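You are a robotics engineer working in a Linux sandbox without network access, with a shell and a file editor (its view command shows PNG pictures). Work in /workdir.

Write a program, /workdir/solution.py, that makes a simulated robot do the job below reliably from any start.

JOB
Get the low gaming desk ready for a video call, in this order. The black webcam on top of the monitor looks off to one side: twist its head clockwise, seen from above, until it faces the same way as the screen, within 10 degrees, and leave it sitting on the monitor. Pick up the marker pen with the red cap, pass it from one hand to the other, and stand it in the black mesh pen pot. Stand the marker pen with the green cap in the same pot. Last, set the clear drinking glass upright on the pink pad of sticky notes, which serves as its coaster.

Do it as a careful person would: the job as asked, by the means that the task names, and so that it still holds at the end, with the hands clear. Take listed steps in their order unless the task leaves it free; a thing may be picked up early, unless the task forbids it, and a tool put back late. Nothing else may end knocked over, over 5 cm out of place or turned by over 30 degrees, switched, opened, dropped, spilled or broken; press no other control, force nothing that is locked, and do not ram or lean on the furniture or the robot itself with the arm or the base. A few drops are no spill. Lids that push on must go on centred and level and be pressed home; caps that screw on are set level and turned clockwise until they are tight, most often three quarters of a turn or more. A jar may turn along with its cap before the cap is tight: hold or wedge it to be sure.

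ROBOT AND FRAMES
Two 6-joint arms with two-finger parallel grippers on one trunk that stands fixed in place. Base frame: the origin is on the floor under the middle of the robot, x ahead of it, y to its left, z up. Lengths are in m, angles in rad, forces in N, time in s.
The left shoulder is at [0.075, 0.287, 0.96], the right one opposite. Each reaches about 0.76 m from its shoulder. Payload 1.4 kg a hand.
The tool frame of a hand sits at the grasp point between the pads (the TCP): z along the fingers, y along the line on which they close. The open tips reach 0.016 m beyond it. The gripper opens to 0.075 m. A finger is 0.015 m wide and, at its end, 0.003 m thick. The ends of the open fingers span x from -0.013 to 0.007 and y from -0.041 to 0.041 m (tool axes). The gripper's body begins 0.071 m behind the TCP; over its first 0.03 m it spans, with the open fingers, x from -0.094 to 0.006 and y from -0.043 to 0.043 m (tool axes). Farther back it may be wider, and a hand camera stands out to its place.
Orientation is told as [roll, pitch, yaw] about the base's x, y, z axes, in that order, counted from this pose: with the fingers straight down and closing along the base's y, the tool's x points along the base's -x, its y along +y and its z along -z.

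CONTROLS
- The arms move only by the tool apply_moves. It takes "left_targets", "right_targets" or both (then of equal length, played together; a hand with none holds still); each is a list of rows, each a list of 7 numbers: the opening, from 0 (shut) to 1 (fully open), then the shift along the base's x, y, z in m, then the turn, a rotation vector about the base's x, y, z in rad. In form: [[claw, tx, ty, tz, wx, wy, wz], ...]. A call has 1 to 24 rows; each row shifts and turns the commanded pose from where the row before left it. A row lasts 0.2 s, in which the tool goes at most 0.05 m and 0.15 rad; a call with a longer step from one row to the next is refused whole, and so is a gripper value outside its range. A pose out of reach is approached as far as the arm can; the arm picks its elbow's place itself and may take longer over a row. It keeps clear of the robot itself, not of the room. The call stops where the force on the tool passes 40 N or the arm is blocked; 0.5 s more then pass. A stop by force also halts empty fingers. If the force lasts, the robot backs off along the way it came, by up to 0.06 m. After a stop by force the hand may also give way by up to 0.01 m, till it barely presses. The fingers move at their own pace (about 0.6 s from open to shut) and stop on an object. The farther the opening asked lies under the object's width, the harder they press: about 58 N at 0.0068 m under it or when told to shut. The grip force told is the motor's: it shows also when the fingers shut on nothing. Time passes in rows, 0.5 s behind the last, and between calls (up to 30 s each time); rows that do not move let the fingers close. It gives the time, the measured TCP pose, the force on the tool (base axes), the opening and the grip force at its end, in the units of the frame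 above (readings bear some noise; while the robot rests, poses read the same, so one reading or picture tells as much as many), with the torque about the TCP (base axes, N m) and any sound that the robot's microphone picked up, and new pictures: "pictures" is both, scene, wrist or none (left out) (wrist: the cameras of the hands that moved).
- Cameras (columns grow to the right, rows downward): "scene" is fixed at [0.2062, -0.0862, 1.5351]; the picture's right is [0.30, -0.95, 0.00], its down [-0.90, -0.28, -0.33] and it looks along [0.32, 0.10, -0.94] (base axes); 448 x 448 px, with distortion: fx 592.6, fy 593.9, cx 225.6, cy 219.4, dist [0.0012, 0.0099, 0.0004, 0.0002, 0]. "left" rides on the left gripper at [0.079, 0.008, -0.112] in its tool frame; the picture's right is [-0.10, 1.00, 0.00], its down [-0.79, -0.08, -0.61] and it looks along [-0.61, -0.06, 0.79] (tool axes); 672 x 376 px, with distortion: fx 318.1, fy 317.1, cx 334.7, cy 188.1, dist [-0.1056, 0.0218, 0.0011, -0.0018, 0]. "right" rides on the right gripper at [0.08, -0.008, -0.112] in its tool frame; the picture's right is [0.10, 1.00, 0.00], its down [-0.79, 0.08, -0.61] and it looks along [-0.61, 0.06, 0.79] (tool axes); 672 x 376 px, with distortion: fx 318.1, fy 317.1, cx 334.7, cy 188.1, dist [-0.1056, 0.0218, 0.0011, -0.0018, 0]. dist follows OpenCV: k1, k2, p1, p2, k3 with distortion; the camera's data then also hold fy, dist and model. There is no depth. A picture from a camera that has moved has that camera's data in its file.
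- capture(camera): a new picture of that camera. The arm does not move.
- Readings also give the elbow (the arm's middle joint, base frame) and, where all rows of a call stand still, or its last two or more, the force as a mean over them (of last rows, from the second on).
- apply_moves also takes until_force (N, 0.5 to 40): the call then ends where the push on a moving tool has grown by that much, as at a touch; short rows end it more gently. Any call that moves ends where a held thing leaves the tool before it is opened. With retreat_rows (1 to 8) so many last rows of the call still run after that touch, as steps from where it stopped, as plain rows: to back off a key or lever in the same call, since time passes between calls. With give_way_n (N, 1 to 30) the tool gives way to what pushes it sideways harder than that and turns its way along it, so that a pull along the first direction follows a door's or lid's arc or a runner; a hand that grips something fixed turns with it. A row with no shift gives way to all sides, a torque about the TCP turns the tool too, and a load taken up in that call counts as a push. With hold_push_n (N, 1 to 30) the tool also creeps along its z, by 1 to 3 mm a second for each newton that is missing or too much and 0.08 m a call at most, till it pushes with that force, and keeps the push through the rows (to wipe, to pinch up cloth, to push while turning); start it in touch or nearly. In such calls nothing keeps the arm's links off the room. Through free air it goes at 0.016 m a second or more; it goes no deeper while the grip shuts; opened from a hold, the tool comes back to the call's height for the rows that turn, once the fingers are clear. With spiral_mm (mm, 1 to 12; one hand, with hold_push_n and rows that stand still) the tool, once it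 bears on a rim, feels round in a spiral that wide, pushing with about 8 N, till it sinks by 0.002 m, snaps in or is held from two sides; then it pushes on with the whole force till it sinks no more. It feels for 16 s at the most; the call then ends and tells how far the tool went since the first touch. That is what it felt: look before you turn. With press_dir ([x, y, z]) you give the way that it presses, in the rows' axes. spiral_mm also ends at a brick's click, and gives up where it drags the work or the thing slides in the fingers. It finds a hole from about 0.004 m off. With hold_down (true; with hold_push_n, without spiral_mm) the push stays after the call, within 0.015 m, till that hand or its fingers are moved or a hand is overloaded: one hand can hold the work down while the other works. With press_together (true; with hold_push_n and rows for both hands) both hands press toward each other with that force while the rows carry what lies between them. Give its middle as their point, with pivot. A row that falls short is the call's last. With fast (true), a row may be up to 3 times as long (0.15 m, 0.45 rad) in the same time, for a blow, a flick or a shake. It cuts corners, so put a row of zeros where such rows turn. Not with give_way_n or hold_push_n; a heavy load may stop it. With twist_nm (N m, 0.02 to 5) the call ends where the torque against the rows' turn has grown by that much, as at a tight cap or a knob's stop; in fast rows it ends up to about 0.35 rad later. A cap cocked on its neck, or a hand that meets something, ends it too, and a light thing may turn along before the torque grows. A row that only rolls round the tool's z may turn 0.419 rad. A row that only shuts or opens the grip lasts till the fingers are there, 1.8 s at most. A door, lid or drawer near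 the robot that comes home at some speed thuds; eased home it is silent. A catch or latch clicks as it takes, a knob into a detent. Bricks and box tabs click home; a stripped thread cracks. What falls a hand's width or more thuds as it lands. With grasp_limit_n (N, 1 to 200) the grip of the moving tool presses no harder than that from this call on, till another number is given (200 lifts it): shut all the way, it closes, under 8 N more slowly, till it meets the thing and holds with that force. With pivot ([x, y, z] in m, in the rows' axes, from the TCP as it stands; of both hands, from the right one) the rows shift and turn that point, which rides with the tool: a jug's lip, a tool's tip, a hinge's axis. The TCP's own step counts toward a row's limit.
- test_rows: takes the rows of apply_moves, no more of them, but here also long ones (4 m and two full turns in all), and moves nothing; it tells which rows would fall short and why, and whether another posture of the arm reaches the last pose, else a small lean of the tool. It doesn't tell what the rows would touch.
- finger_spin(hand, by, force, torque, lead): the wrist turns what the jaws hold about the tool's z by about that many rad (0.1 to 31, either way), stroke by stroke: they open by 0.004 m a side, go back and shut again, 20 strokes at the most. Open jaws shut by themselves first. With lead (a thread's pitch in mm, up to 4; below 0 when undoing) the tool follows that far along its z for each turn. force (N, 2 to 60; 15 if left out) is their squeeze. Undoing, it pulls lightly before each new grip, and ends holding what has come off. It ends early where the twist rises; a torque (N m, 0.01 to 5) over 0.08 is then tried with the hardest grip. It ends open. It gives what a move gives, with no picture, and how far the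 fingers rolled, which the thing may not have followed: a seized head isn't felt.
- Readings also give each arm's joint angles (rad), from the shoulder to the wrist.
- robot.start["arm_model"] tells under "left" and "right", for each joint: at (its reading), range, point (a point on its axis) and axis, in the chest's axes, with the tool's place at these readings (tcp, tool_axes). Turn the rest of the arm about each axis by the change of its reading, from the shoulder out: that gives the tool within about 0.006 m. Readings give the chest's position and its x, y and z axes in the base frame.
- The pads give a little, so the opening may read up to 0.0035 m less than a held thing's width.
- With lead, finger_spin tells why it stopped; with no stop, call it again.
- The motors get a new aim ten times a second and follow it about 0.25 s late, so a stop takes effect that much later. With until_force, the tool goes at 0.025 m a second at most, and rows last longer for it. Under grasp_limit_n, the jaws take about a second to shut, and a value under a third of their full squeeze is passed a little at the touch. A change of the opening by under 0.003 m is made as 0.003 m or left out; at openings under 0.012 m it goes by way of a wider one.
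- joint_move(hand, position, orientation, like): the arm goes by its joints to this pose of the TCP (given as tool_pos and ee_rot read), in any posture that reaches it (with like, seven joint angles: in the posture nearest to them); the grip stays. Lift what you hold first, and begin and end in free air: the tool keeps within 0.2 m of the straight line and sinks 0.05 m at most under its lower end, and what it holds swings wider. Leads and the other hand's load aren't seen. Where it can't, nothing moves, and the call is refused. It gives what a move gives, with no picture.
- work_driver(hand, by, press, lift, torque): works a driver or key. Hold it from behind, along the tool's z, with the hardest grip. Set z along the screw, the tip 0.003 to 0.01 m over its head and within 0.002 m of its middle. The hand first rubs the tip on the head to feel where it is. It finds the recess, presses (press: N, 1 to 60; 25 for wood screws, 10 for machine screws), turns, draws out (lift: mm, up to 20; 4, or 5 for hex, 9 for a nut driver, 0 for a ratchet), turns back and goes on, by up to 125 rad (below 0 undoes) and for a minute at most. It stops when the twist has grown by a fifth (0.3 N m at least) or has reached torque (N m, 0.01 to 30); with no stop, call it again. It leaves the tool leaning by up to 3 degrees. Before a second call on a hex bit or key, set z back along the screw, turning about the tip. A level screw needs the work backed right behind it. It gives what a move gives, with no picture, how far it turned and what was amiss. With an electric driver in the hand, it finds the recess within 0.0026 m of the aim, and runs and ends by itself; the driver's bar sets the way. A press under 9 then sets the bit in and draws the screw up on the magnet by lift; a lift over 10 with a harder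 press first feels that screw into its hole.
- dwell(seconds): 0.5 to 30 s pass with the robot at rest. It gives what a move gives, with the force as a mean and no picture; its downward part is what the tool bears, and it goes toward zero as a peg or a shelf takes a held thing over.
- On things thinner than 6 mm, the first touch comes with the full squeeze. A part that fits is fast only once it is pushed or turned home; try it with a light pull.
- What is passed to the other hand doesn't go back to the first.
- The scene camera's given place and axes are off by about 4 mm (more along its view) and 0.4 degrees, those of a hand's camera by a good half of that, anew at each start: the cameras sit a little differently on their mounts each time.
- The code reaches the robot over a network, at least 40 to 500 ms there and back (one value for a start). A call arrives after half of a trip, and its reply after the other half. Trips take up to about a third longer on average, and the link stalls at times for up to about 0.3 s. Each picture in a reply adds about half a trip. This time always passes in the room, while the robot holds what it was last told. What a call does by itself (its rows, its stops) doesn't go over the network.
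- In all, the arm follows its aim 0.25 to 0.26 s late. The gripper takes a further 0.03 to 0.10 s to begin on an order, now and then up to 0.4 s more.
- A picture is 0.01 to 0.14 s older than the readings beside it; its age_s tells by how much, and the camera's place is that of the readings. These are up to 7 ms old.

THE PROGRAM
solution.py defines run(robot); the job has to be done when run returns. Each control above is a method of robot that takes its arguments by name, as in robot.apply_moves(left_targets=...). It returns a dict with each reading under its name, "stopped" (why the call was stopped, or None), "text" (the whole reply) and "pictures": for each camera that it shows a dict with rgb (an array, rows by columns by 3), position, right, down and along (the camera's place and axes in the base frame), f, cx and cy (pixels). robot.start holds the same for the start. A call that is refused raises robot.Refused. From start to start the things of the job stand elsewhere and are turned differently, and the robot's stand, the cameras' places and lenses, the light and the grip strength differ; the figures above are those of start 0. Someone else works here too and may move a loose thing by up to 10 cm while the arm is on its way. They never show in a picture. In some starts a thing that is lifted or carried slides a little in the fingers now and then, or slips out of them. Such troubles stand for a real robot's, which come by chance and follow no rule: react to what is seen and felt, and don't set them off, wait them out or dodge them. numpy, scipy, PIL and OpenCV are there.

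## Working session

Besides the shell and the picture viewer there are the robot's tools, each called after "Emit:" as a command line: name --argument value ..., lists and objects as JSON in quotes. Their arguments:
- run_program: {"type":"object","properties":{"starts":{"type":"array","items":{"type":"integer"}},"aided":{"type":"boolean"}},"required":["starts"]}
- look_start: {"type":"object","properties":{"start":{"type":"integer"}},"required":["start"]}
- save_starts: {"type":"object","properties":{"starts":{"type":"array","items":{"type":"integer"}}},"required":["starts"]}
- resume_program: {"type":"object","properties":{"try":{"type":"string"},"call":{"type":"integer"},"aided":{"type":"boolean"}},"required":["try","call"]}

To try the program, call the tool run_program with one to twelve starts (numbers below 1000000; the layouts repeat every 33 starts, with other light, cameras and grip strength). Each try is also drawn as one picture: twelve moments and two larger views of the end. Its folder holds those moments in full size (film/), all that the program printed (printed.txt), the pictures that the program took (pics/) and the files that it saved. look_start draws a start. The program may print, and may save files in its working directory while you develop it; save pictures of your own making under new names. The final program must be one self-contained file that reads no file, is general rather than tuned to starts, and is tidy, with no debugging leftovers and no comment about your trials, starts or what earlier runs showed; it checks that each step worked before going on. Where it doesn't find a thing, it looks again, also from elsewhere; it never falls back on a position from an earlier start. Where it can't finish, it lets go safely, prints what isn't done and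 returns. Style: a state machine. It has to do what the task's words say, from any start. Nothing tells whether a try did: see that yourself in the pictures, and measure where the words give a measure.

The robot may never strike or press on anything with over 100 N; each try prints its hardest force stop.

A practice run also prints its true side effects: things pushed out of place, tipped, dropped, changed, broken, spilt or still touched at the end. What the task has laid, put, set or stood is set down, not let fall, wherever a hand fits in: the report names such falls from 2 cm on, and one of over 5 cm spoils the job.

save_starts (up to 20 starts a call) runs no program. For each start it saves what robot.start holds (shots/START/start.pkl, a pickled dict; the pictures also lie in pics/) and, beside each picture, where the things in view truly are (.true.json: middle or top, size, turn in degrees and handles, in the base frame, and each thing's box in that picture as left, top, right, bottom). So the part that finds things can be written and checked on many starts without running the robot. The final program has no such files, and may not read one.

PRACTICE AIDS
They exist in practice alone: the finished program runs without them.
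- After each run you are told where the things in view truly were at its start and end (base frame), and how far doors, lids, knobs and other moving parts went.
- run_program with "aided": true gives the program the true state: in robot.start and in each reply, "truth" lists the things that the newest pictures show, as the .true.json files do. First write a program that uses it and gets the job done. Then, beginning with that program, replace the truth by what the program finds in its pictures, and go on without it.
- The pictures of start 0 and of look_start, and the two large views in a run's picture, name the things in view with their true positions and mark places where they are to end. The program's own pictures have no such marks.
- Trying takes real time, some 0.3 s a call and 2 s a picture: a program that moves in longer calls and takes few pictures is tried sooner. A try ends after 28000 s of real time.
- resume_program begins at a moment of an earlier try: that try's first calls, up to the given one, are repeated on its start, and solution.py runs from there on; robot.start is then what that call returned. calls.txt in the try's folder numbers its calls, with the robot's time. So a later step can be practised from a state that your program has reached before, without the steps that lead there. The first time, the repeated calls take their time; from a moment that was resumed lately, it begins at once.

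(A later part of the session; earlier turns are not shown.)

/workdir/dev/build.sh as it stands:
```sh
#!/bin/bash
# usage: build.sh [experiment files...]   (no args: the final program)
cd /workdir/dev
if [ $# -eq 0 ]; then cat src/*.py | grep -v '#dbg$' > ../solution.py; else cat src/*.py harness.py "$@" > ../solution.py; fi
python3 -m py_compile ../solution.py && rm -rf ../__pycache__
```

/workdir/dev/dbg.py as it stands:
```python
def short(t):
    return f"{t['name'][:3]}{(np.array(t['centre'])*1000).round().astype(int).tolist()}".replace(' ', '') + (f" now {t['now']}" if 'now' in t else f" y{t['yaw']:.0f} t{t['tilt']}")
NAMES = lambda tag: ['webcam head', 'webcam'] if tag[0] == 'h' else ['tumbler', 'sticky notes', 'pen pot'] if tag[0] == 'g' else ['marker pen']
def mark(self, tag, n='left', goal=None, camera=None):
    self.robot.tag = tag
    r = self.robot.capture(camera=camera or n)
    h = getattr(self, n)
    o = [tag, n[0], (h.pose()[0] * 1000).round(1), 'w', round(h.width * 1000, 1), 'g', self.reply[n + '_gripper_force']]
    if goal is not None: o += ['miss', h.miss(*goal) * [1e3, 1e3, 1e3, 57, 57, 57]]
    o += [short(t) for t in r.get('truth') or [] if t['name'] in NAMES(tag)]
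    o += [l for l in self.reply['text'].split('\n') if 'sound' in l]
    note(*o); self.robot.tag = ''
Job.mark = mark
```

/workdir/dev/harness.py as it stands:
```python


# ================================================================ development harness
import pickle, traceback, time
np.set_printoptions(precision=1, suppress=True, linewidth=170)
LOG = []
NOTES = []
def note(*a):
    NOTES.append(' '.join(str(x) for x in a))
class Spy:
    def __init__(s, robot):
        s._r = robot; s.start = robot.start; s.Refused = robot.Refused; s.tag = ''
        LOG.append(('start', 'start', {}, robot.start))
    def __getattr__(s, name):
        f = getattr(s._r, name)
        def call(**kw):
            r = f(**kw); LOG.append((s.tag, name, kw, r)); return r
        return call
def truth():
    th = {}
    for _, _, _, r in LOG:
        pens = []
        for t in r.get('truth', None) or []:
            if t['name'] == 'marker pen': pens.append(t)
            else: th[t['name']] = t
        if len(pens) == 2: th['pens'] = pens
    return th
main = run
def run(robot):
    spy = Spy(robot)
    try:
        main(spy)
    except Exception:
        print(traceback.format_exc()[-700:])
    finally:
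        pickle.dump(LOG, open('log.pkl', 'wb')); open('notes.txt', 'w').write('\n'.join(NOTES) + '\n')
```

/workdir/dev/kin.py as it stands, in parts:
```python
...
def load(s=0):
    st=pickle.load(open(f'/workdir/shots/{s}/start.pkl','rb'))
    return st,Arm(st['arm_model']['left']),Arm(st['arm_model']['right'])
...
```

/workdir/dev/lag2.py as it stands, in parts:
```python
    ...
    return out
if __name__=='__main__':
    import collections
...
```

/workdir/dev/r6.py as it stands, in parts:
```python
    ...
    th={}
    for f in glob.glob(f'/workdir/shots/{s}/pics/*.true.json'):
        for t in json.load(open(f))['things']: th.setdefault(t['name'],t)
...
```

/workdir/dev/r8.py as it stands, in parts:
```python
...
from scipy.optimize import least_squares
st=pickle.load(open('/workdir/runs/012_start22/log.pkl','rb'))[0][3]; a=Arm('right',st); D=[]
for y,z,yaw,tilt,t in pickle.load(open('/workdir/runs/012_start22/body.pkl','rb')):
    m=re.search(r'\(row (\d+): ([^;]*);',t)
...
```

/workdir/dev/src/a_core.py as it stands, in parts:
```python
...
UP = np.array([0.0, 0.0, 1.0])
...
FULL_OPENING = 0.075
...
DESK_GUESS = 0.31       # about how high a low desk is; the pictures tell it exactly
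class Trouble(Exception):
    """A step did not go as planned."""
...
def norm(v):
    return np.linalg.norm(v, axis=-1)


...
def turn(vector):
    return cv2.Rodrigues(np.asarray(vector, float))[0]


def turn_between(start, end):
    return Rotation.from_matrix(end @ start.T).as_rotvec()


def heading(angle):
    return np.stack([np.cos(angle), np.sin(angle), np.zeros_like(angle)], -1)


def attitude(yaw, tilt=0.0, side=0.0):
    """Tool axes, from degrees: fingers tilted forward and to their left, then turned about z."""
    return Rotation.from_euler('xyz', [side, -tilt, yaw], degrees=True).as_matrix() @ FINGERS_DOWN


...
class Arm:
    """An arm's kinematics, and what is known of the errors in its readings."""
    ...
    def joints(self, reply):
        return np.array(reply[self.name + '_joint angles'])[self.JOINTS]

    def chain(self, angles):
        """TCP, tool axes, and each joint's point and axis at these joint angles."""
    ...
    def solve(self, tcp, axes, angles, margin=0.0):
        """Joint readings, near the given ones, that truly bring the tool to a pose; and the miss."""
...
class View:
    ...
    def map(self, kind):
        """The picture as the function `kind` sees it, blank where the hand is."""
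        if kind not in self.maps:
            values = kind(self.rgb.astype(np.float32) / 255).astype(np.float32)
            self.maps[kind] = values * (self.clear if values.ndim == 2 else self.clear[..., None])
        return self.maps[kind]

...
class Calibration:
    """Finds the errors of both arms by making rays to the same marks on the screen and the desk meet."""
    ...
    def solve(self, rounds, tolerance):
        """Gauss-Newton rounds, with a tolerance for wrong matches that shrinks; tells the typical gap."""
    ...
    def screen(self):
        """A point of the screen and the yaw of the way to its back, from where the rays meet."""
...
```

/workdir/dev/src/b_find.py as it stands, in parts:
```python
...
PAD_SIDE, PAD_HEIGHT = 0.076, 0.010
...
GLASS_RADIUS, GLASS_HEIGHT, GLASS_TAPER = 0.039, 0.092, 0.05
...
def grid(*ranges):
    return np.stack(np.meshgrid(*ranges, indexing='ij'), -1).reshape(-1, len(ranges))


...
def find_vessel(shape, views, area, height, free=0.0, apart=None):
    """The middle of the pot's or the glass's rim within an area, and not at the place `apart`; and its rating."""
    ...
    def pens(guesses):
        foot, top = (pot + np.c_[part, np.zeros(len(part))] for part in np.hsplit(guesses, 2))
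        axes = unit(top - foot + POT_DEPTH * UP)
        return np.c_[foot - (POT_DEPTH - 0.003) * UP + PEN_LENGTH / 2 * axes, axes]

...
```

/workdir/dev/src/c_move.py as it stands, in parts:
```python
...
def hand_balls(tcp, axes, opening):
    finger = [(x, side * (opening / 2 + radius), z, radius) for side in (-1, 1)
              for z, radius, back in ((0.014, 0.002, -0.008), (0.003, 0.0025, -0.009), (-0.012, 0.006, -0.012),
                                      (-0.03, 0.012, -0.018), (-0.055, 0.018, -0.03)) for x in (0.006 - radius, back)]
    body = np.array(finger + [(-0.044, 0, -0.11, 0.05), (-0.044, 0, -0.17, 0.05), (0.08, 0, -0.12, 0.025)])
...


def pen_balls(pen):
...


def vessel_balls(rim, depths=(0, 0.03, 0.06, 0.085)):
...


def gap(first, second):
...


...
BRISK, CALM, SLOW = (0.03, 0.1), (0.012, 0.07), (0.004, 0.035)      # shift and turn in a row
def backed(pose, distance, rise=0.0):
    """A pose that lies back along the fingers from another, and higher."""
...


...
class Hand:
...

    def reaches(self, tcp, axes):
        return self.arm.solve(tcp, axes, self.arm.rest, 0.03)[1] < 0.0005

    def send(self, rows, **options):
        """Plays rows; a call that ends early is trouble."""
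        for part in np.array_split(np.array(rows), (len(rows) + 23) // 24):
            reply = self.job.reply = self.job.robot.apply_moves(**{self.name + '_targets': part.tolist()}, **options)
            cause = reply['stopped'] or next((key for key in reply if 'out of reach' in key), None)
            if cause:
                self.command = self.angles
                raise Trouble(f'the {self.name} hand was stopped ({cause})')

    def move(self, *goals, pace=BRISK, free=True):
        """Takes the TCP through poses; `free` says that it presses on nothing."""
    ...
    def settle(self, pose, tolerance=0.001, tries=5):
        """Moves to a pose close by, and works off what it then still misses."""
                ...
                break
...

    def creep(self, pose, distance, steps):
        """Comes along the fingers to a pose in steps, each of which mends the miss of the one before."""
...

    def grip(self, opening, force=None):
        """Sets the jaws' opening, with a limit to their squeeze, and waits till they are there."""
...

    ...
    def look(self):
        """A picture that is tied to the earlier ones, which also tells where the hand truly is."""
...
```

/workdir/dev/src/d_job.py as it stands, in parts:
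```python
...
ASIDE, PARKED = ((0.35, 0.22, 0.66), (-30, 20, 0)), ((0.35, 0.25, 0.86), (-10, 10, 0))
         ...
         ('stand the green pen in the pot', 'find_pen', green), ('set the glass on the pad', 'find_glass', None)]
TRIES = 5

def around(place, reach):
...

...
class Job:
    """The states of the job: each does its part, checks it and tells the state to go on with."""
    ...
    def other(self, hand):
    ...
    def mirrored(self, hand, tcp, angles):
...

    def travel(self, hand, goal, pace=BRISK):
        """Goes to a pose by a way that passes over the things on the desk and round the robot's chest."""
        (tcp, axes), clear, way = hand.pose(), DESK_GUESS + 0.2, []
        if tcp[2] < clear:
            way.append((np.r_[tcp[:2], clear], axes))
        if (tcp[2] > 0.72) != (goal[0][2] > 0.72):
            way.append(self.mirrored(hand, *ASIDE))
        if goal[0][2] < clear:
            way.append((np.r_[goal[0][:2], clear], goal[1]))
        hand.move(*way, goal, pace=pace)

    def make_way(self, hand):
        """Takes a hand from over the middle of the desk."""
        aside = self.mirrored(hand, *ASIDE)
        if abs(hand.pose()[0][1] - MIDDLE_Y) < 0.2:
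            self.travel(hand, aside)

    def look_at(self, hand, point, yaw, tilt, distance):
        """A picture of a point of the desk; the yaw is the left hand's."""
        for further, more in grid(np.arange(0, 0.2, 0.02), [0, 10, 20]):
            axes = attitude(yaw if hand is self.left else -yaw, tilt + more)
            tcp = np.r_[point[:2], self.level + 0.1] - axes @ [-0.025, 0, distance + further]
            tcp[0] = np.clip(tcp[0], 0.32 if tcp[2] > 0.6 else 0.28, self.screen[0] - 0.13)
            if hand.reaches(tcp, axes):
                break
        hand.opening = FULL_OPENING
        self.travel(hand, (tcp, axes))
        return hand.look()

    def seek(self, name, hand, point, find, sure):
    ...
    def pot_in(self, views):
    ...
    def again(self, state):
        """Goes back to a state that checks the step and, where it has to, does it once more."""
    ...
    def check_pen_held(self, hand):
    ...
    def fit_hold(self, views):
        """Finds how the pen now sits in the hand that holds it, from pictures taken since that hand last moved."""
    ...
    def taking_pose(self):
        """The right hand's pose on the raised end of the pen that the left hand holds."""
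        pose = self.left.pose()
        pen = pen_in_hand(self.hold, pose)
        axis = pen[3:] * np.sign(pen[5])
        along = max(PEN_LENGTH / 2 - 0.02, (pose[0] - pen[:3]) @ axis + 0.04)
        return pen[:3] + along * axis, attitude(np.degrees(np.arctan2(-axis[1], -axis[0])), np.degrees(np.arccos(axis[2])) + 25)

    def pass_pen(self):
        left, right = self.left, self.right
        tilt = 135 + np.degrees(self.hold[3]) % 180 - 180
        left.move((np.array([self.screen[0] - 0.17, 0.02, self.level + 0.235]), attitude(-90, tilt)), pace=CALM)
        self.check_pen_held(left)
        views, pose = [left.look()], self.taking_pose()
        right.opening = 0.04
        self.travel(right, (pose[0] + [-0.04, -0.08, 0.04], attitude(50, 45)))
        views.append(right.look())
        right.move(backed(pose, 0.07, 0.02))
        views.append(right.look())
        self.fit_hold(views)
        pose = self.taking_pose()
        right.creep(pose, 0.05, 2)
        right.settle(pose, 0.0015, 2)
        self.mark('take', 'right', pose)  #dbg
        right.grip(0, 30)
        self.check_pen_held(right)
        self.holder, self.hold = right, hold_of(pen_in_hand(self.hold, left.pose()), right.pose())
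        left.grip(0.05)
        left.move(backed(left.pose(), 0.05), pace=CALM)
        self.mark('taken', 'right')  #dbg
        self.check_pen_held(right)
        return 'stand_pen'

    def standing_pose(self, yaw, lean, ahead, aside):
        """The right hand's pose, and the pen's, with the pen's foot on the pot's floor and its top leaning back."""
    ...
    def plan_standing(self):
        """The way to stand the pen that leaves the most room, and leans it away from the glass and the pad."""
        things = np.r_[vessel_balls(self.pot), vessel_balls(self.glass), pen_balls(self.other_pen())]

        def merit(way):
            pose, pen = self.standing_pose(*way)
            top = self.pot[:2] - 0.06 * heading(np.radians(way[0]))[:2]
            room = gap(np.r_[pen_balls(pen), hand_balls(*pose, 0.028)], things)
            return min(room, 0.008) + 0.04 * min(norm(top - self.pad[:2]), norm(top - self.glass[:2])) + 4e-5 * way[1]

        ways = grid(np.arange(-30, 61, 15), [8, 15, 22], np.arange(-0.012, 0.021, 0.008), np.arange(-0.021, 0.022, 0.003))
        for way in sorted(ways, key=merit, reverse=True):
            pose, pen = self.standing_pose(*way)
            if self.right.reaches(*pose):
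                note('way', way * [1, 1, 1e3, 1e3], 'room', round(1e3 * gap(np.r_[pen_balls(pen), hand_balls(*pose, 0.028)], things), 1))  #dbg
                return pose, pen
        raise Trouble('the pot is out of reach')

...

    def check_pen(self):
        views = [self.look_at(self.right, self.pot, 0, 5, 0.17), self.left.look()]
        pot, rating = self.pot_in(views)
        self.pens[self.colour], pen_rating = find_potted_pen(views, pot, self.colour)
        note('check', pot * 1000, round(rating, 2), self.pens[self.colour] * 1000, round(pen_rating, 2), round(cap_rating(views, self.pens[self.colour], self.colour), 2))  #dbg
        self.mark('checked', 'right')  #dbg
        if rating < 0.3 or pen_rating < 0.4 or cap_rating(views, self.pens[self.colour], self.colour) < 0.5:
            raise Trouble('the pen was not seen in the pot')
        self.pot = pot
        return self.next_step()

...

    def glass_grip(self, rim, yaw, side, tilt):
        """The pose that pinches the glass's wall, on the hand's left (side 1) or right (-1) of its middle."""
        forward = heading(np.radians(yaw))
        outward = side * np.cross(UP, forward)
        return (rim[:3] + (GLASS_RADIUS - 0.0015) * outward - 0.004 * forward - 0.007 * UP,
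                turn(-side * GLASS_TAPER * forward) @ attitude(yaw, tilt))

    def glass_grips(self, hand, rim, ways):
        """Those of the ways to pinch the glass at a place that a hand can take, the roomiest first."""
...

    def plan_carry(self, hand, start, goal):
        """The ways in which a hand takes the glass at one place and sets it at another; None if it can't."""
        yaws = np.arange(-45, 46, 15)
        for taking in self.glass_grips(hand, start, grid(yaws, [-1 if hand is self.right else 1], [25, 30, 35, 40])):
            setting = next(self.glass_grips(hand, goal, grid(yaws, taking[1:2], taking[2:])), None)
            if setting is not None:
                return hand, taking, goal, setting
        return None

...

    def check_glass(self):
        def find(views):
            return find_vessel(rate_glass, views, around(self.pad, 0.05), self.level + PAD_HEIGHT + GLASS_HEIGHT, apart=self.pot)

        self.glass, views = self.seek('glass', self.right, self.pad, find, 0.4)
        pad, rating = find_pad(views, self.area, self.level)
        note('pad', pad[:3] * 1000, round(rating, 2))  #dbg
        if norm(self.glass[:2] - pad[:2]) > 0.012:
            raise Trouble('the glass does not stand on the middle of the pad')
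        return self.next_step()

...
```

```bash
cd /workdir/dev; python3 - <<'E'
import pickle
print(set(t[:150] for *_,t in pickle.load(open('/workdir/runs/012_start22/body.pkl','rb')) if 'fall short: ' not in t))
print([ (k, type(v).__name__) for k,v in pickle.load(open('/workdir/runs/012_start22/log.pkl','rb'))[-1][3].items()])
s=open('src/c_move.py').read()
s=s.replace('''    def send(self''','''    def can_follow(self, *poses):
        """Whether the arm can pass through poses from here, with a little room to spare toward the robot's body."""
        if not all(self.reaches(*pose) for pose in poses[::-1]):
            return False
        aims = [self.arm.chain(self.arm.solve(tcp - [0.006, 0, 0], axes, self.arm.rest, 0.02)[0])[:2] for tcp, axes in poses]
        rows = [[1.0, *(aim[0] - last[0]), *turn_between(last[1], aim[1])]
                for last, aim in zip([self.arm.chain(self.command), *aims], aims)]
        return 'would fall short' not in self.job.robot.test_rows(**{self.name + '_targets': rows})['text']

    def send(self''')
open('src/c_move.py','w').write(s)

s=open('src/d_job.py').read()
a=s.index('    def travel'); b=s.index('    def make_way')
s=s[:a]+'''    def way_to(self, hand, goal):
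        """Poses that lead to a goal over the things on the desk and round the robot's chest."""
        (tcp, axes), clear, way = hand.pose(), DESK_GUESS + 0.2, []
        if tcp[2] < clear:
            way.append((np.r_[tcp[:2], clear], axes))
        if (tcp[2] > 0.72) != (goal[0][2] > 0.72):
            way.append(self.mirrored(hand, *ASIDE))
        if goal[0][2] < clear:
            way.append((np.r_[goal[0][:2], clear], goal[1]))
        return *way, goal

    def travel(self, hand, goal):
        hand.move(*self.way_to(hand, goal))

'''+s[b:]
s=s.replace('''            if hand.reaches(tcp, axes):
                break
        hand.opening = FULL_OPENING
        self.travel(hand, (tcp, axes))
        return hand.look()
''','''            if hand.can_follow(*self.way_to(hand, (tcp, axes))):
                hand.opening = FULL_OPENING
                self.travel(hand, (tcp, axes))
                break
        return hand.look()
''')
s=s.replace("np.degrees(np.arccos(axis[2])) + 25)","np.degrees(np.arccos(axis[2])) + 15)")
s=s.replace("self.travel(right, (pose[0] + [-0.04, -0.08, 0.04], attitude(50, 45)))","self.travel(right, (pose[0] + [-0.03, -0.09, 0.04], attitude(50, 38)))")
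a=s.index('        ways = grid(np.arange(-30, 61, 15)'); b=s.index('    def check_pen(self)')
s=s[:a]+'''        ways = grid(np.arange(-30, 61, 15), [6, 12, 18], np.arange(-0.012, 0.021, 0.008), np.arange(-0.021, 0.022, 0.003))
        for way in sorted(ways, key=merit, reverse=True)[:400]:
            (tcp, axes), pen = self.standing_pose(*way)
            poses = [backed(self.standing_pose(way[0], 0, way[2] - 0.02, way[3])[0], 0, 0.145)]
            poses += [(tcp + height * pen[3:] / pen[5], axes) for height in (0.12, 0.1, 0.07, 0.035, 0.012, 0.0)]
            if self.right.can_follow(*poses):
                note('way', way * [1, 1, 1e3, 1e3], 'room', round(1e3 * gap(np.r_[pen_balls(pen), hand_balls(tcp, axes, 0.028)], things), 1))  #dbg
                return poses
        raise Trouble('the pot is out of reach')

    def stand_pen(self):
        left, right = self.left, self.right
        self.look_at(left, self.pot + [0, 0.03, 0], -90, 35, 0.28)
        right.move(self.plan_standing()[0], pace=CALM)
        self.check_pen_held(right)
        views = [left.look(), right.look()]
        self.fit_hold(views)
        pot, rating = self.pot_in(views[:1])
        note('pot', pot * 1000, round(rating, 2))  #dbg
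        if rating < 0.3:
            raise Trouble('the pot was not seen')
        if norm(pot - self.pot) > 0.01:
            self.pot = pot
            return self.again('stand_pen')
        poses = self.plan_standing()
        right.move(*poses[1:3], pace=CALM)
        right.settle(poses[2], 0.0015)
        for index, pose in enumerate(poses[3:]):
            right.move(pose, pace=CALM, free=index == 0)
        self.mark('in', 'right', pose)  #dbg
        right.grip(0.028)
        self.holder = None
        right.move(backed(pose, 0.015, 0.03), backed(pose, 0.015, 0.08), pace=CALM)
        return 'check_pen'

'''+s[b:]
s=s.replace("+ 4e-5 * way[1]","+ 1e-4 * way[1]")
a=s.index('    def plan_carry'); b=s.index('    def check_glass')
s=s[:a]+'''    def carry_poses(self, start, taking, goal, setting):
        """The poses of a carry, from taking the glass to setting it down: over the pens, unless it is a short one."""
        first, last = self.glass_grip(start, *taking), self.glass_grip(goal, *setting)
        top = self.level + 0.24 if norm(goal - start) > 0.07 else last[0][2] + 0.015
        return first, (np.r_[first[0][:2], top], first[1]), (np.r_[last[0][:2], top], last[1]), last

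    def plan_carry(self, hand, start, goal):
        """The ways in which a hand takes the glass at one place and sets it at another; None if it can't."""
        yaws = np.arange(-45, 46, 15)
        for taking in self.glass_grips(hand, start, grid(yaws, [-1 if hand is self.right else 1], [20, 25, 30, 35, 40])):
            pose = self.glass_grip(start, *taking)
            if hand.can_follow(*self.way_to(hand, backed(pose, 0.04, 0.06)), backed(pose, 0.04), pose):
                for setting in self.glass_grips(hand, goal, grid(yaws, taking[1:2], taking[2:])):
                    if hand.can_follow(backed(pose, 0, 0.12), *self.carry_poses(start, taking, goal, setting)):
                        return hand, taking, goal, setting
        return None

    def plan_glass(self):
        """Straight to the pad where a hand reaches both places, else first a little way toward the right hand."""
        on_pad = np.r_[self.pad[:2], self.level + PAD_HEIGHT + GLASS_HEIGHT]
        plan = self.plan_carry(self.right, self.glass, on_pad) or self.plan_carry(self.left, self.glass, on_pad)
        for shift in np.arange(0.015, 0.15, 0.005):
            between = np.r_[self.glass[:2] - [0, shift], self.level + GLASS_HEIGHT]
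            if not plan and norm(between - self.pot) > 0.088 and self.plan_carry(self.right, between + [0, 0.006, 0], on_pad):
                plan = self.plan_carry(self.left, self.glass, between)
        if not plan:
            raise Trouble('the glass cannot be brought to the pad')
        return plan

    def pick_glass(self):
        self.make_way(self.left)
        self.make_way(self.right)
        hand, self.taking, self.goal, self.setting = self.plan_glass()
        note('plan', hand.name, self.taking, self.goal * 1000, self.setting)  #dbg
        pose = self.glass_grip(self.glass, *self.taking)
        hand.opening = 0.022
        self.travel(hand, backed(pose, 0.04, 0.06))
        hand.move(backed(pose, 0.04), pace=CALM)
        view = hand.look()
        glass, rating = find_vessel(rate_glass, [view], around(self.glass, 0.012), self.glass[2])
        note('near', glass * 1000, round(rating, 2))  #dbg
        if rating < 0.3:
            raise Trouble('the glass is not where it was seen')
        self.glass = glass
        pose = self.glass_grip(self.glass, *self.taking)
        hand.creep(pose, 0.04, 3)
        hand.settle(pose, 0.0015, 2)
        self.mark('gat', hand.name, pose)  #dbg
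        hand.grip(0, 30)
        self.mark('ggrip', hand.name, pose)  #dbg
        self.holder = hand
        hand.move(backed(pose, 0, 0.015), pace=SLOW)
        self.mark('gup', hand.name, backed(pose, 0, 0.015))  #dbg
        return 'set_glass'

    def set_glass(self):
        hand = self.holder
        *way, pose = self.carry_poses(self.glass, self.taking, self.goal, self.setting)[1:]
        hand.move(*way, backed(pose, 0, 0.015), pace=CALM)
        self.mark('ghover', hand.name, backed(pose, 0, 0.015))  #dbg
        self.robot.tag = 'gobs'; self.look_at(self.other(hand), self.goal + [0, 0.17 if hand is self.right else -0.17, 0], -20, -5, 0.25); self.robot.tag = ''  #dbg
        hand.settle(backed(pose, 0, 0.006), 0.0015)
        self.mark('glow', hand.name, backed(pose, 0, 0.006))  #dbg
        hand.move(backed(pose, 0, -0.006), pace=SLOW, free=False)
        self.mark('gdown', hand.name, pose)  #dbg
        hand.grip(0.02)
        self.mark('gopen', hand.name, pose)  #dbg
        self.holder, self.glass = None, self.goal
        hand.move(backed(pose, 0.015, 0.03), backed(pose, 0.02, 0.08), pace=CALM)
        self.mark('gout', hand.name)  #dbg
        return 'check_glass' if norm(self.goal[:2] - self.pad[:2]) < 0.01 else self.again('find_glass')

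'''+s[b:]
open('src/d_job.py','w').write(s)
E
./build.sh dbg.py
```

```text
{'every row is in reach'}
[('stopped', 'NoneType'), ('text', 'str'), ('right hand would fall short', 'str'), ('truth', 'list'), ('pictures', 'dict')]
```

Emit:
run_program --starts '[7,2]' --aided true

```text
start 7: the program ran to its end; ended at 173 s after 88 calls; force stops 0; side effects: marker is still touched; picture: runs/013_start7/film.png
truly, at the start (base frame, m): webcam head middle [0.513, 0.096, 0.739], turned to 40.0 degrees (shut -60.0, open 60.0); marker pen middle [0.293, 0.09, 0.409], turned -90.0 degrees; pen pot middle [0.29, -0.043, 0.357], turned -99.0 degrees; marker pen middle [0.317, 0.09, 0.409], turned -90.0 degrees; tumbler middle [0.305, 0.09, 0.354], turned -90.0 degrees; sticky notes middle [0.305, -0.145, 0.313], turned -90.0 degrees; webcam middle [0.519, 0.096, 0.695], turned -90.0 degrees
truly, at the end (base frame, m): webcam head middle [0.512, 0.091, 0.739], turned to 0.3 degrees (shut -60.0, open 60.0); marker pen middle [0.323, 0.007, 0.542], turned -90.0 degrees; pen pot middle [0.29, -0.043, 0.357], turned -99.0 degrees; marker pen middle [0.317, 0.09, 0.409], turned -90.0 degrees; tumbler middle [0.305, 0.09, 0.354], turned -90.0 degrees; sticky notes middle [0.305, -0.145, 0.313], turned -90.0 degrees; monitor screen middle [0.511, 0.039, 0.524], turned to -0.2 degrees (shut -4.0, open 15.0); second alt key middle [0.38, 0.005, 0.332], slid to -0.0 (shut 0.0, open 0.004); function key middle [0.38, -0.018, 0.332], slid to -0.0 (shut 0.0, open 0.004); comma key middle [0.399, 0.021, 0.333], slid to -0.0 (shut 0.0, open 0.004); full stop key middle [0.399, 0.003, 0.333], slid to -0.0 (shut 0.0, open 0.004); letter m key middle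 [0.399, 0.04, 0.333], slid to -0.0 (shut 0.0, open 0.004); slash key middle [0.398, -0.016, 0.333], slid to -0.0 (shut 0.0, open 0.004); second control key middle [0.379, -0.044, 0.332], slid to -0.0 (shut 0.0, open 0.004); space key middle [0.381, 0.075, 0.332], slid to -0.0 (shut 0.0, open 0.004); letter n key middle [0.4, 0.058, 0.333], slid to -0.0 (shut 0.0, open 0.004)
truly, parts that move: webcam head turns from -60 (shut) to 60 (open) degrees: 40 at the start, 0.3 to 40 on the way, 0.3 at the end; monitor screen turns from -4 (shut) to 15 (open) degrees: -0 at the start, -0.2 to -0 on the way, -0.2 at the end; keypad enter key slides from 0 (shut) to 4 (open) mm: -0 at the start, -0 to -0 on the way, -0 at the end; decimal key slides from 0 (shut) to 4 (open) mm: -0 at the start, -0 to -0 on the way, -0 at the end; keypad three key slides from 0 (shut) to 4 (open) mm: -0 at the start, -0 to -0 on the way, -0 at the end; keypad zero key slides from 0 (shut) to 4 (open) mm: -0 at the start, -0 to -0 on the way, -0 at the end; keypad six key slides from 0 (shut) to 4 (open) mm: -0 at the start, -0 to -0 on the way, -0 at the end; keypad two key slides from 0 (shut) to 4 (open) mm: -0 at the start, -0 to -0 on the way, -0 at the end
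pass_pen: the right hand was stopped (right hand out of reach, approached as far as the arm can)
Not done: pass the red pen over and stand it in the pot

start 2: the program ran to its end; ended at 369 s after 237 calls; force stops 0; side effects: none; picture: runs/013_start2/film.png
truly, at the start (base frame, m): webcam head middle [0.613, 0.096, 0.739], turned to 40.0 degrees (shut -60.0, open 60.0); marker pen middle [0.393, 0.09, 0.409], turned -90.0 degrees; pen pot middle [0.395, -0.037, 0.357], turned 178.0 degrees; marker pen middle [0.417, 0.09, 0.409], turned -90.0 degrees; tumbler middle [0.405, 0.09, 0.354], turned -90.0 degrees; sticky notes middle [0.405, -0.145, 0.313], turned -90.0 degrees; webcam middle [0.619, 0.096, 0.695], turned -90.0 degrees
truly, at the end (base frame, m): webcam head middle [0.613, 0.093, 0.739], turned to -0.2 degrees (shut -60.0, open 60.0); marker pen middle [0.382, -0.037, 0.377], turned 174.0 degrees; pen pot middle [0.395, -0.037, 0.357], turned 178.0 degrees; marker pen middle [0.389, -0.019, 0.377], turned 172.0 degrees; tumbler middle [0.405, 0.09, 0.354], turned -90.0 degrees; sticky notes middle [0.405, -0.145, 0.313], turned -90.0 degrees; webcam middle [0.619, 0.094, 0.695], turned -90.0 degrees; monitor screen middle [0.611, 0.039, 0.524], turned to -0.2 degrees (shut -4.0, open 15.0); headset middle [0.457, 0.303, 0.37], turned -90.0 degrees; menu key middle [0.483, 0.168, 0.332], slid to -0.0 (shut 0.0, open 0.004); control key middle [0.484, 0.191, 0.332], slid to -0.0 (shut 0.0, open 0.004); alt key middle [0.483, 0.145, 0.332], slid to -0.0 (shut 0.0, open 0.004); shift key middle [0.502, 0.181, 0.333], slid to -0.0 (shut 0.0, open 0.004); letter z key middle [0.502, 0.151, 0.333], slid to -0.0 (shut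 0.0, open 0.004); letter x key middle [0.501, 0.133, 0.333], slid to -0.0 (shut 0.0, open 0.004); letter c key middle [0.501, 0.114, 0.333], slid to -0.0 (shut 0.0, open 0.004)
truly, parts that move: webcam head turns from -60 (shut) to 60 (open) degrees: 40 at the start, -0.2 to 40 on the way, -0.2 at the end; monitor screen turns from -4 (shut) to 15 (open) degrees: -0 at the start, -0.2 to -0 on the way, -0.2 at the end; decimal key slides from 0 (shut) to 4 (open) mm: -0 at the start, -0 to -0 on the way, -0 at the end; keypad zero key slides from 0 (shut) to 4 (open) mm: -0 at the start, -0 to -0 on the way, -0 at the end; keypad enter key slides from 0 (shut) to 4 (open) mm: -0 at the start, -0 to -0 on the way, -0 at the end; forward arrow key slides from 0 (shut) to 4 (open) mm: -0 at the start, -0 to -0 on the way, -0 at the end; keypad three key slides from 0 (shut) to 4 (open) mm: -0 at the start, -0 to -0 on the way, -0 at the end; keypad two key slides from 0 (shut) to 4 (open) mm: -0 at the start, -0 to -0 on the way, -0 at the end
pick_glass: the glass cannot be brought to the pad
Not done: set the glass on the pad
```

```bash
cd /workdir/dev; cat > why.py <<'E'
import pickle,sys,glob
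for d in sorted(glob.glob('/workdir/runs/'+sys.argv[1])):
    log=pickle.load(open(d+'/log.pkl','rb'))
    for i,(tag,name,kw,r) in enumerate(log):
        for k,v in r.items():
            if 'out of reach' in k or (k=='stopped' and v) or ('fall short' in k and len(sys.argv)>2): print(d[14:],i,name,k[:10],v[:110],*[r.get(h+'_tool_pos') for h in('left','right') if h+'_targets' in kw])
E
python3 why.py '013_start7'; python3 why.py '013_start2' 1 | awk '{$2="";print}' | cut -c1-90| sort | uniq -c | sort -rn | head; tail -n 16 ../runs/013_start2/notes.txt | cut -c1-170
```

```text
013_start7 85 apply_moves right hand row 15 (row 15: the arm would meet the robot's body; short by 0.018 m and 0.035 rad) [0.305, -0.1288, 0.6288]
hold [  13.1    0.    46.8 -164.9] -> [  10.2   -0.7   45.6 -164.7] [0.56, 0.65]
pot [383.3 -32.4 406.2] 0.6
way [ 0. 12. 20. 12.] room 6.6
in r [377.1 -21.7 427.2] w 19.1 g 27.0 miss [ 0.9  1.   1.2  0.3 -0.4  0.1] mar[380,-38,378] y176 t68 mar[398,-24,382] y-180 t77
== check_pen call 182
check [383.6 -32.4 406.2] 0.51 [ 377.8  -11.5  380.1 -399.9    8.1  916.5] 0.71 1.0
checked r [343.  -31.7 575.9] w 74.5 g 0.1 mar[382,-37,377] y174 t66 mar[389,-19,377] y172 t67
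== find_glass call 187
seek pad [ 394.6 -140.9  318.2] [0.7] 0.92
seek glass [392.1  93.7 400.2] [] 0.61
== pick_glass call 199
TROUBLE the glass cannot be brought to the pad
trouble l [383.9 181.9 625. ] w 74.8 g 0.1 mar[382,-37,377] y174 t66 mar[389,-19,377] y172 t67
trouble r [ 347.5 -290.1  660.5] w 74.5 g 0.2 mar[382,-37,377] y174 t66 mar[389,-19,377] y172 t67
trouble l [383.9 181.9 625. ] w 74.8 g 0.1 mar[382,-37,377] y174 t66 mar[389,-19,377] y172 t67
== give_up call 238
```

```bash
cd /workdir/dev; python3 - <<'E'
s=open('src/c_move.py').read()
s=s.replace('''    def reaches(self, tcp, axes):
        return self.arm.solve(tcp, axes, self.arm.rest, 0.03)[1] < 0.0005
''','''    def reaches(self, tcp, axes, margin=0.025):
        return self.arm.solve(tcp, axes, self.arm.rest, margin)[1] < 0.0005
''')
s=s.replace("def can_follow(self, *poses):","def can_follow(self, *poses, margin=0.025):")
s=s.replace("all(self.reaches(*pose) for pose in poses[::-1])","all(self.reaches(*pose, margin) for pose in poses[::-1])")
open('src/c_move.py','w').write(s)
s=open('src/d_job.py').read()
a=s.index('    def glass_grip(self'); b=s.index('    def pick_glass')
s=s[:a]+'''    def glass_grip(self, hand, rim, yaw, tilt, depth):
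        """The pose that pinches the glass's wall on the hand's own side, the TCP so deep under the rim."""
        side, forward = 1 if hand is self.left else -1, heading(np.radians(yaw))
        return (rim[:3] + side * (GLASS_RADIUS - 0.0015) * np.cross(UP, forward) - 0.004 * forward - depth * UP,
                turn(-side * GLASS_TAPER * forward) @ attitude(yaw, tilt))

    def glass_grips(self, hand, rim, ways):
        """Those of the ways to pinch the glass at a place that a hand reaches, the best first."""
        things = np.vstack([vessel_balls(self.pot), *map(pen_balls, self.pens.values())])
        rooms = np.array([gap(hand_balls(*self.glass_grip(hand, rim, *way), GLASS_OPENING), things) for way in ways])
        merits = np.minimum(rooms, 0.015) - 5e-5 * np.abs(ways[:, 0]) - 1e-4 * np.abs(ways[:, 1] - 30) + 2 * ways[:, 2]
        return (ways[index] for index in np.argsort(-merits)
                if rooms[index] > 0 and hand.reaches(*self.glass_grip(hand, rim, *ways[index]), 0.012))

    def carry_poses(self, hand, start, taking, goal, setting):
        """The poses of a carry, from taking the glass to setting it down: over the pens, unless it is a short one."""
        first, last = self.glass_grip(hand, start, *taking), self.glass_grip(hand, goal, *setting)
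        top = self.level + 0.24 if norm(goal - start) > 0.07 else last[0][2] + 0.015
        return first, (np.r_[first[0][:2], top], first[1]), (np.r_[last[0][:2], top], last[1]), last

    def plan_carry(self, hand, start, goal):
        """The ways in which a hand takes the glass at one place and sets it at another; None if it can't."""
        yaws = np.arange(-45, 46, 15)
        for taking in self.glass_grips(hand, start, grid(yaws, [20, 25, 30, 35, 40], [0.007, 0.001])):
            pose = self.glass_grip(hand, start, *taking)
            if hand.can_follow(*self.way_to(hand, backed(pose, 0.04, 0.06)), backed(pose, 0.04), pose, margin=0.012):
                for setting in self.glass_grips(hand, goal, grid(yaws, taking[1:2], taking[2:])):
                    poses = self.carry_poses(hand, start, taking, goal, setting)
                    if hand.can_follow(backed(pose, 0, 0.12), *poses, margin=0.012):
                        return hand, taking, goal, setting
        return None

    def plan_glass(self):
        """Straight to the pad where a hand reaches both places, else first to a free place nearer the right hand."""
        on_pad = np.r_[self.pad[:2], self.level + PAD_HEIGHT + GLASS_HEIGHT]
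        plan = self.plan_carry(self.right, self.glass + [0.002, 0.002, 0], on_pad) or self.plan_carry(self.left, self.glass, on_pad)
        if not plan:
            x = max(min(self.glass[0], self.pot[0], self.pad[0]) - 0.005, self.glass[0] - 0.015)
            y = max(self.pot[1] + 0.092, self.glass[1] - 0.15)
            if norm(self.glass[:2] - [x, y]) > 0.004 and y < self.glass[1] + 0.004:
                plan = self.plan_carry(self.left, self.glass, np.array([x, y, self.level + GLASS_HEIGHT]))
        plan = plan or self.plan_carry(self.right, self.glass, on_pad)
        if not plan:
            raise Trouble('the glass cannot be brought to the pad')
        return plan

'''+s[b:]
s=s.replace("self.glass_grip(self.glass, *self.taking)","self.glass_grip(hand, self.glass, *self.taking)").replace("self.carry_poses(self.glass,","self.carry_poses(hand, self.glass,")
s=s.replace("hand.opening = 0.022","hand.opening = GLASS_OPENING").replace("hand.grip(0.02)\n","hand.grip(GLASS_OPENING)\n")
s=s.replace("TRIES = 5","GLASS_OPENING = 0.016\nTRIES = 5")
s=s.replace("np.array([self.screen[0] - 0.17, 0.02, self.level + 0.235])","np.array([max(self.screen[0] - 0.17, 0.345), 0.02, self.level + 0.235])")
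s=s.replace("(pose[0] + [-0.03, -0.09, 0.04], attitude(50, 38))","(pose[0] + [-0.03, -0.09, 0.03], attitude(52, 32))")
open('src/d_job.py','w').write(s)
E
cat > off2.py <<'E'
exec(open('lib.py').read()); exec(open('src/d_job.py').read())
import json
def note(*a): N.append(a)
def body(arm,q):
    tcp,R,P,_=arm.chain(q); pts=np.linspace(P[2],P[3],30)
    d=np.min(np.hypot(np.maximum(pts[:,0]-0.1585,0),np.maximum(np.maximum(0.82-pts[:,2],pts[:,2]-0.863),0)))-0.0495
    c=tcp+R@[.08,0,-.112]
    return min(d, c[0]-0.175 if 0.76<c[2]<0.92 else 1)
class Fake:
    def __init__(s,st): s.start=st; s.n=0
    def test_rows(s,**kw):
        (k,rows),=kw.items(); h=getattr(s.job,k[:-8]); a=Arm(h.name,s.start); a.low[2]=0; q=h.command; p,R=a.chain(q)[:2]; s.n+=1
        for r in rows:
            for _ in range(3):
                p=p+np.array(r[1:4])/3; R=turn(np.array(r[4:])/3)@R; q,e=a.solve(p,R,q)
                if e>0.002 or body(a,q)<0: return {'text':'would fall short'}
        return {'text':'ok'}
def put(j,h,pose):
    q=h.arm.solve(*pose,h.arm.rest)[0]; j.reply=dict(j.reply); j.reply[h.name+'_joint angles']=np.insert(q,2,0).tolist(); h.command=q
def layouts():
    L={}
    for s in range(33):
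        th={}
        for f in glob.glob(f'/workdir/shots/{s}/pics/*.true.json'):
            for t in json.load(open(f))['things']: th.setdefault(t['name'],t['centre'])
        if all(k in th for k in('tumbler','pen pot','sticky notes')): L.setdefault(tuple(th['tumbler'][:2]+th['pen pot'][:2]),(s,th))
    return sorted(L.values(),key=lambda v:v[1]['tumbler'])
def make(s,th,rng,k=1):
    f=Fake(pickle.load(open(f'/workdir/shots/{s}/start.pkl','rb'))); j=f.job=Job(f)
    for h in(j.left,j.right):
        e=rng.standard_normal(9)*Calibration.ARM_SPREAD*k; h.arm.offsets,h.arm.shift=e[:6],e[6:]; put(j,h,j.mirrored(h,*ASIDE))
    j.level=0.308; j.glass=np.r_[th['tumbler'][:2],0.4]; j.pot=np.r_[th['pen pot'][:2],0.406]; j.pad=np.r_[th['sticky notes'][:2],0.318,0]; j.screen=np.array([j.glass[0]+0.19,0,0.5])
    j.pens={red:np.r_[j.pot+[-0.012,0,-0.03],-0.45,0,0.89],green:np.r_[j.pot+[-0.008,0.018,-0.03],-0.42,0.05,0.9]}
    return j
if __name__=='__main__':
  rng=np.random.default_rng(1)
  for s,th in layouts():
    for rep in range(4 if th['tumbler'][0]>0.4 else 1):
        N=[]; j=make(s,th,rng,0.7); o=[s,th['tumbler'][:2]]; t=time.time()
        try:
            for _ in range(3):
                h,a,g,b=j.plan_glass(); o+=[h.name[0],a*[1,1,1e3],b[0],(g-j.glass)[:2]*1000]
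                if norm(g[:2]-j.pad[:2])<0.01: break
                j.glass=g+np.r_[rng.standard_normal(2)*0.0015,0]
        except Trouble as e: o+=['FAIL']
        j=make(s,th,rng,0.7); j.hold=np.array([0.013,0,0.046,np.radians(-165)]); put(j,j.right,(np.array([max(j.glass[0]+0.02,0.345),-0.025,0.573]),attitude(90,60)))
        tp=j.right.pose(); o+=['side',round(1e3*body(j.right.arm,j.right.arm.solve(tp[0]+[-0.03,-0.09,0.03],attitude(52,32),j.right.arm.rest)[0]))]
        for c in(red,green):
            j.colour=c; keep=j.pens[green]
            if c is red: j.pens[green]=np.r_[j.glass+[0.012,0,0.009],0,-1,0]
            try: j.plan_standing(); o+=[N[-1][1],N[-1][3]]
            except Trouble: o+=['FAIL']
        print(*o,round(time.time()-t))
E
python3 off2.py
```

```text
4 [0.305, -0.01] r [ 0. 30.  7.] 0.0 [   0. -235.] side 47 [-15.  12.   4.   9.] 9.4 [-15.   6.  12. -21.] 4.2 3
8 [0.305, -0.01] r [ 0. 30.  7.] 0.0 [   0. -235.] side 45 [-15.  12.   4.  -0.] 12.4 [-15.   6.  12. -21.] 4.2 3
1 [0.305, 0.04] r [ 0. 25.  7.] 0.0 [   0. -235.] side 46 [ 0. 12. 20. -9.] 8.0 [-15.   6.  12. -21.] 4.2 4
12 [0.305, 0.04] r [ 0. 25.  7.] 0.0 [   0. -235.] side 43 [-15.  12.   4.  -9.] 9.4 [-15.   6.  12. -21.] 4.2 3
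7 [0.305, 0.09] r [30. 25.  7.] 0.0 [   0. -235.] side 43 [-15.  12.  20.  -0.] 10.0 [-15.   6.  12. -21.] 4.2 4
9 [0.305, 0.09] r [30. 25.  7.] 0.0 [   0. -235.] side 44 [-15.  12.   4.  -9.] 9.4 [-15.   6.  12. -21.] 4.2 3
0 [0.355, 0.04] r [ 0. 30.  7.] 0.0 [  -6. -235.] side 72 [-15.  18.  12.  -6.] 8.4 [-15.   6.  12. -21.] 4.2 1
3 [0.355, 0.04] r [ 0. 30.  7.] 0.0 [  -6. -227.] side 75 [-15.  18.  12.  -6.] 8.4 [-15.   6.  12. -21.] 4.2 1
11 [0.355, 0.04] r [ 0. 30.  7.] 0.0 [   0. -235.] side 70 [-15.  18.  12.  -6.] 8.4 [-15.   6.  12. -21.] 4.2 1
5 [0.355, 0.09] r [15. 35.  7.] 0.0 [   0. -235.] side 73 [ 0. 18. 20. -9.] 8.7 [-15.   6.  12. -21.] 4.2 1
10 [0.355, 0.09] r [15. 30.  7.] 0.0 [   0. -235.] side 74 [-15.  18.  12.  -6.] 8.4 [-15.   6.  12. -21.] 4.2 1
2 [0.405, 0.09] l [ 0. 30.  7.] 0.0 [-15. -35.] r [30. 35.  7.] 0.0 [  16.8 -201.6] side 117 [-15.  18.  12.  -6.] 8.4 [-15.   6.  12. -21.] 4.2 10
2 [0.405, 0.09] l [ 0. 30.  7.] 0.0 [-15. -35.] r [45. 35.  1.] 0.0 [  14.9 -199.3] side 117 [-15.  18.  12.  -6.] 8.4 [-15.   6.  12. -21.] 4.2 11
2 [0.405, 0.09] l [ 0. 30.  7.] 0.0 [-15. -35.] r [45. 35.  1.] 0.0 [  16.8 -200.2] side 116 [-15.  18.  12.  -6.] 8.4 [-15.   6.  12. -21.] 4.2 11
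2 [0.405, 0.09] l [ 0. 30.  7.] 0.0 [-15. -35.] r [45. 35.  7.] 0.0 [  17.2 -197. ] side 120 [-15.  18.  12.  -6.] 8.4 [-15.   6.  12. -21.] 4.2 10
6 [0.405, 0.09] l [ 0. 30.  7.] 0.0 [-15. -31.] r [30. 35.  1.] 0.0 [  15.2 -206.7] side 113 [ 0. 18. 12. -6.] 8.4 [-15.   6.  12. -21.] 4.2 11
6 [0.405, 0.09] l [ 0. 30.  7.] 0.0 [-15. -31.] r [30. 30.  1.] 0.0 [  14.5 -206.8] side 118 [ 0. 18. 12. -6.] 8.4 [-15.   6.  12. -21.] 4.2 9
6 [0.405, 0.09] l [ 0. 30.  7.] 0.0 [-15. -31.] r [30. 35.  7.] 0.0 [  15.  -205.7] side 113 [ 0. 18. 12. -6.] 8.4 [-15.   6.  12. -21.] 4.2 10
6 [0.405, 0.09] l [ 0. 30.  7.] 0.0 [-15. -31.] r [30. 35.  7.] 0.0 [  16.4 -204.8] side 115 [ 0. 18. 12. -6.] 8.4 [-15.   6.  12. -21.] 4.2 9
```

```bash
cd /workdir/dev; sed -i 's/\[6, 12, 18\], np.arange(-0.012, 0.021, 0.008), np.arange(-0.021, 0.022, 0.003)/[11, 17], np.arange(-0.012, 0.021, 0.004), np.arange(-0.024, 0.025, 0.003)/' src/d_job.py; ./build.sh dbg.py
```

```text
(no output)
```

Emit:
run_program --starts '[7,2]' --aided true

```text
start 7: the program ran to its end; ended at 428 s after 762 calls; force stops 0; side effects: none; picture: runs/014_start7/film.png
truly, at the start (base frame, m): webcam head middle [0.513, 0.096, 0.739], turned to 40.0 degrees (shut -60.0, open 60.0); marker pen middle [0.293, 0.09, 0.409], turned -90.0 degrees; pen pot middle [0.29, -0.043, 0.357], turned -99.0 degrees; marker pen middle [0.317, 0.09, 0.409], turned -90.0 degrees; tumbler middle [0.305, 0.09, 0.354], turned -90.0 degrees; sticky notes middle [0.305, -0.145, 0.313], turned -90.0 degrees; webcam middle [0.519, 0.096, 0.695], turned -90.0 degrees
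truly, at the end (base frame, m): webcam head middle [0.512, 0.092, 0.739], turned to 0.4 degrees (shut -60.0, open 60.0); marker pen middle [0.28, -0.049, 0.377], turned -171.0 degrees; pen pot middle [0.29, -0.043, 0.357], turned -99.0 degrees; marker pen middle [0.281, -0.03, 0.377], turned -168.0 degrees; tumbler middle [0.305, 0.09, 0.354], turned -90.0 degrees; sticky notes middle [0.305, -0.145, 0.313], turned -90.0 degrees; webcam middle [0.519, 0.092, 0.695], turned -92.0 degrees; monitor screen middle [0.511, 0.039, 0.524], turned to -0.2 degrees (shut -4.0, open 15.0); headset middle [0.357, 0.303, 0.37], turned -90.0 degrees; headset volume wheel middle [0.304, 0.224, 0.336], turned to 120.0 degrees (shut 0.0, open 240.0); menu key middle [0.383, 0.168, 0.332], slid to -0.0 (shut 0.0, open 0.004); control key middle [0.384, 0.191, 0.332], slid to -0.0 (shut 0.0, open 0.004); alt key middle [0.383, 0.145, 0.332], slid to -0.0 (shut 0.0, open 0.004); shift key middle [0.402, 0.182, 0.333], slid to -0.0 (shut 0.0, open 0.004); letter z key middle [0.402, 0.151, 0.333], slid to -0.0 (shut 0.0, open 0.004); letter x key middle [0.401, 0.133, 0.333], slid to -0.0 (shut 0.0, open 0.004)
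truly, parts that move: webcam head turns from -60 (shut) to 60 (open) degrees: 40 at the start, 0.4 to 40 on the way, 0.4 at the end; monitor screen turns from -4 (shut) to 15 (open) degrees: -0 at the start, -0.2 to -0 on the way, -0.2 at the end; keypad enter key slides from 0 (shut) to 4 (open) mm: -0 at the start, -0 to -0 on the way, -0 at the end; decimal key slides from 0 (shut) to 4 (open) mm: -0 at the start, -0 to -0 on the way, -0 at the end; keypad three key slides from 0 (shut) to 4 (open) mm: -0 at the start, -0 to -0 on the way, -0 at the end; keypad zero key slides from 0 (shut) to 4 (open) mm: -0 at the start, -0 to -0 on the way, -0 at the end; keypad six key slides from 0 (shut) to 4 (open) mm: -0 at the start, -0 to -0 on the way, -0 at the end; keypad two key slides from 0 (shut) to 4 (open) mm: -0 at the start, -0 to -0 on the way, -0 at the end
find_glass: the right hand was stopped (right hand out of reach, approached as far as the arm can)
Not done: set the glass on the pad

start 2: the program ran to its end; ended at 411 s after 294 calls; force stops 1, the hardest at 40 N; side effects: tumbler is still touched; picture: runs/014_start2/film.png
truly, at the start (base frame, m): webcam head middle [0.613, 0.096, 0.739], turned to 40.0 degrees (shut -60.0, open 60.0); marker pen middle [0.393, 0.09, 0.409], turned -90.0 degrees; pen pot middle [0.395, -0.037, 0.357], turned 178.0 degrees; marker pen middle [0.417, 0.09, 0.409], turned -90.0 degrees; tumbler middle [0.405, 0.09, 0.354], turned -90.0 degrees; sticky notes middle [0.405, -0.145, 0.313], turned -90.0 degrees; webcam middle [0.619, 0.096, 0.695], turned -90.0 degrees
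truly, at the end (base frame, m): webcam head middle [0.613, 0.095, 0.739], turned to -0.7 degrees (shut -60.0, open 60.0); marker pen middle [0.38, -0.035, 0.378], turned 176.0 degrees; pen pot middle [0.395, -0.037, 0.357], turned 178.0 degrees; marker pen middle [0.385, -0.052, 0.378], turned 177.0 degrees; tumbler middle [0.381, 0.063, 0.356], turned -92.0 degrees; sticky notes middle [0.405, -0.145, 0.313], turned -90.0 degrees; space key middle [0.482, 0.075, 0.332], slid to -0.0 (shut 0.0, open 0.004); alt key middle [0.483, 0.144, 0.332], slid to -0.0 (shut 0.0, open 0.004); letter v key middle [0.501, 0.095, 0.333], slid to -0.0 (shut 0.0, open 0.004); letter c key middle [0.501, 0.114, 0.333], slid to -0.0 (shut 0.0, open 0.004); letter b key middle [0.5, 0.077, 0.333], slid to -0.0 (shut 0.0, open 0.004); menu key middle [0.484, 0.168, 0.332], slid to -0.0 (shut 0.0, open 0.004); letter x key middle [0.502, 0.132, 0.333], slid to -0.0 (shut 0.0, open 0.004); letter n key middle [0.5, 0.058, 0.333], slid to -0.0 (shut 0.0, open 0.004); headset volume wheel middle [0.404, 0.224, 0.336], turned to 120.0 degrees (shut 0.0, open 240.0); desk mat top [0.405, -0.135, 0.309], turned -90.0 degrees
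truly, parts that move: webcam head turns from -60 (shut) to 60 (open) degrees: 40 at the start, -0.7 to 40.2 on the way, -0.7 at the end; monitor screen turns from -4 (shut) to 15 (open) degrees: -0 at the start, -0.2 to -0 on the way, -0.2 at the end; decimal key slides from 0 (shut) to 4 (open) mm: -0 at the start, -0 to -0 on the way, -0 at the end; keypad zero key slides from 0 (shut) to 4 (open) mm: -0 at the start, -0 to -0 on the way, -0 at the end; keypad enter key slides from 0 (shut) to 4 (open) mm: -0 at the start, -0 to -0 on the way, -0 at the end; forward arrow key slides from 0 (shut) to 4 (open) mm: -0 at the start, -0 to -0 on the way, -0 at the end; keypad three key slides from 0 (shut) to 4 (open) mm: -0 at the start, -0 to -0 on the way, -0 at the end; keypad two key slides from 0 (shut) to 4 (open) mm: -0 at the start, -0 to -0 on the way, -0 at the end
set_glass: the left hand was stopped (stopped in row 6 (left hand): the force on the tool passed its limit at 40 N (the readings are from after the stop); the commanded pose is now the measured one)
Not done: set the glass on the pad
```

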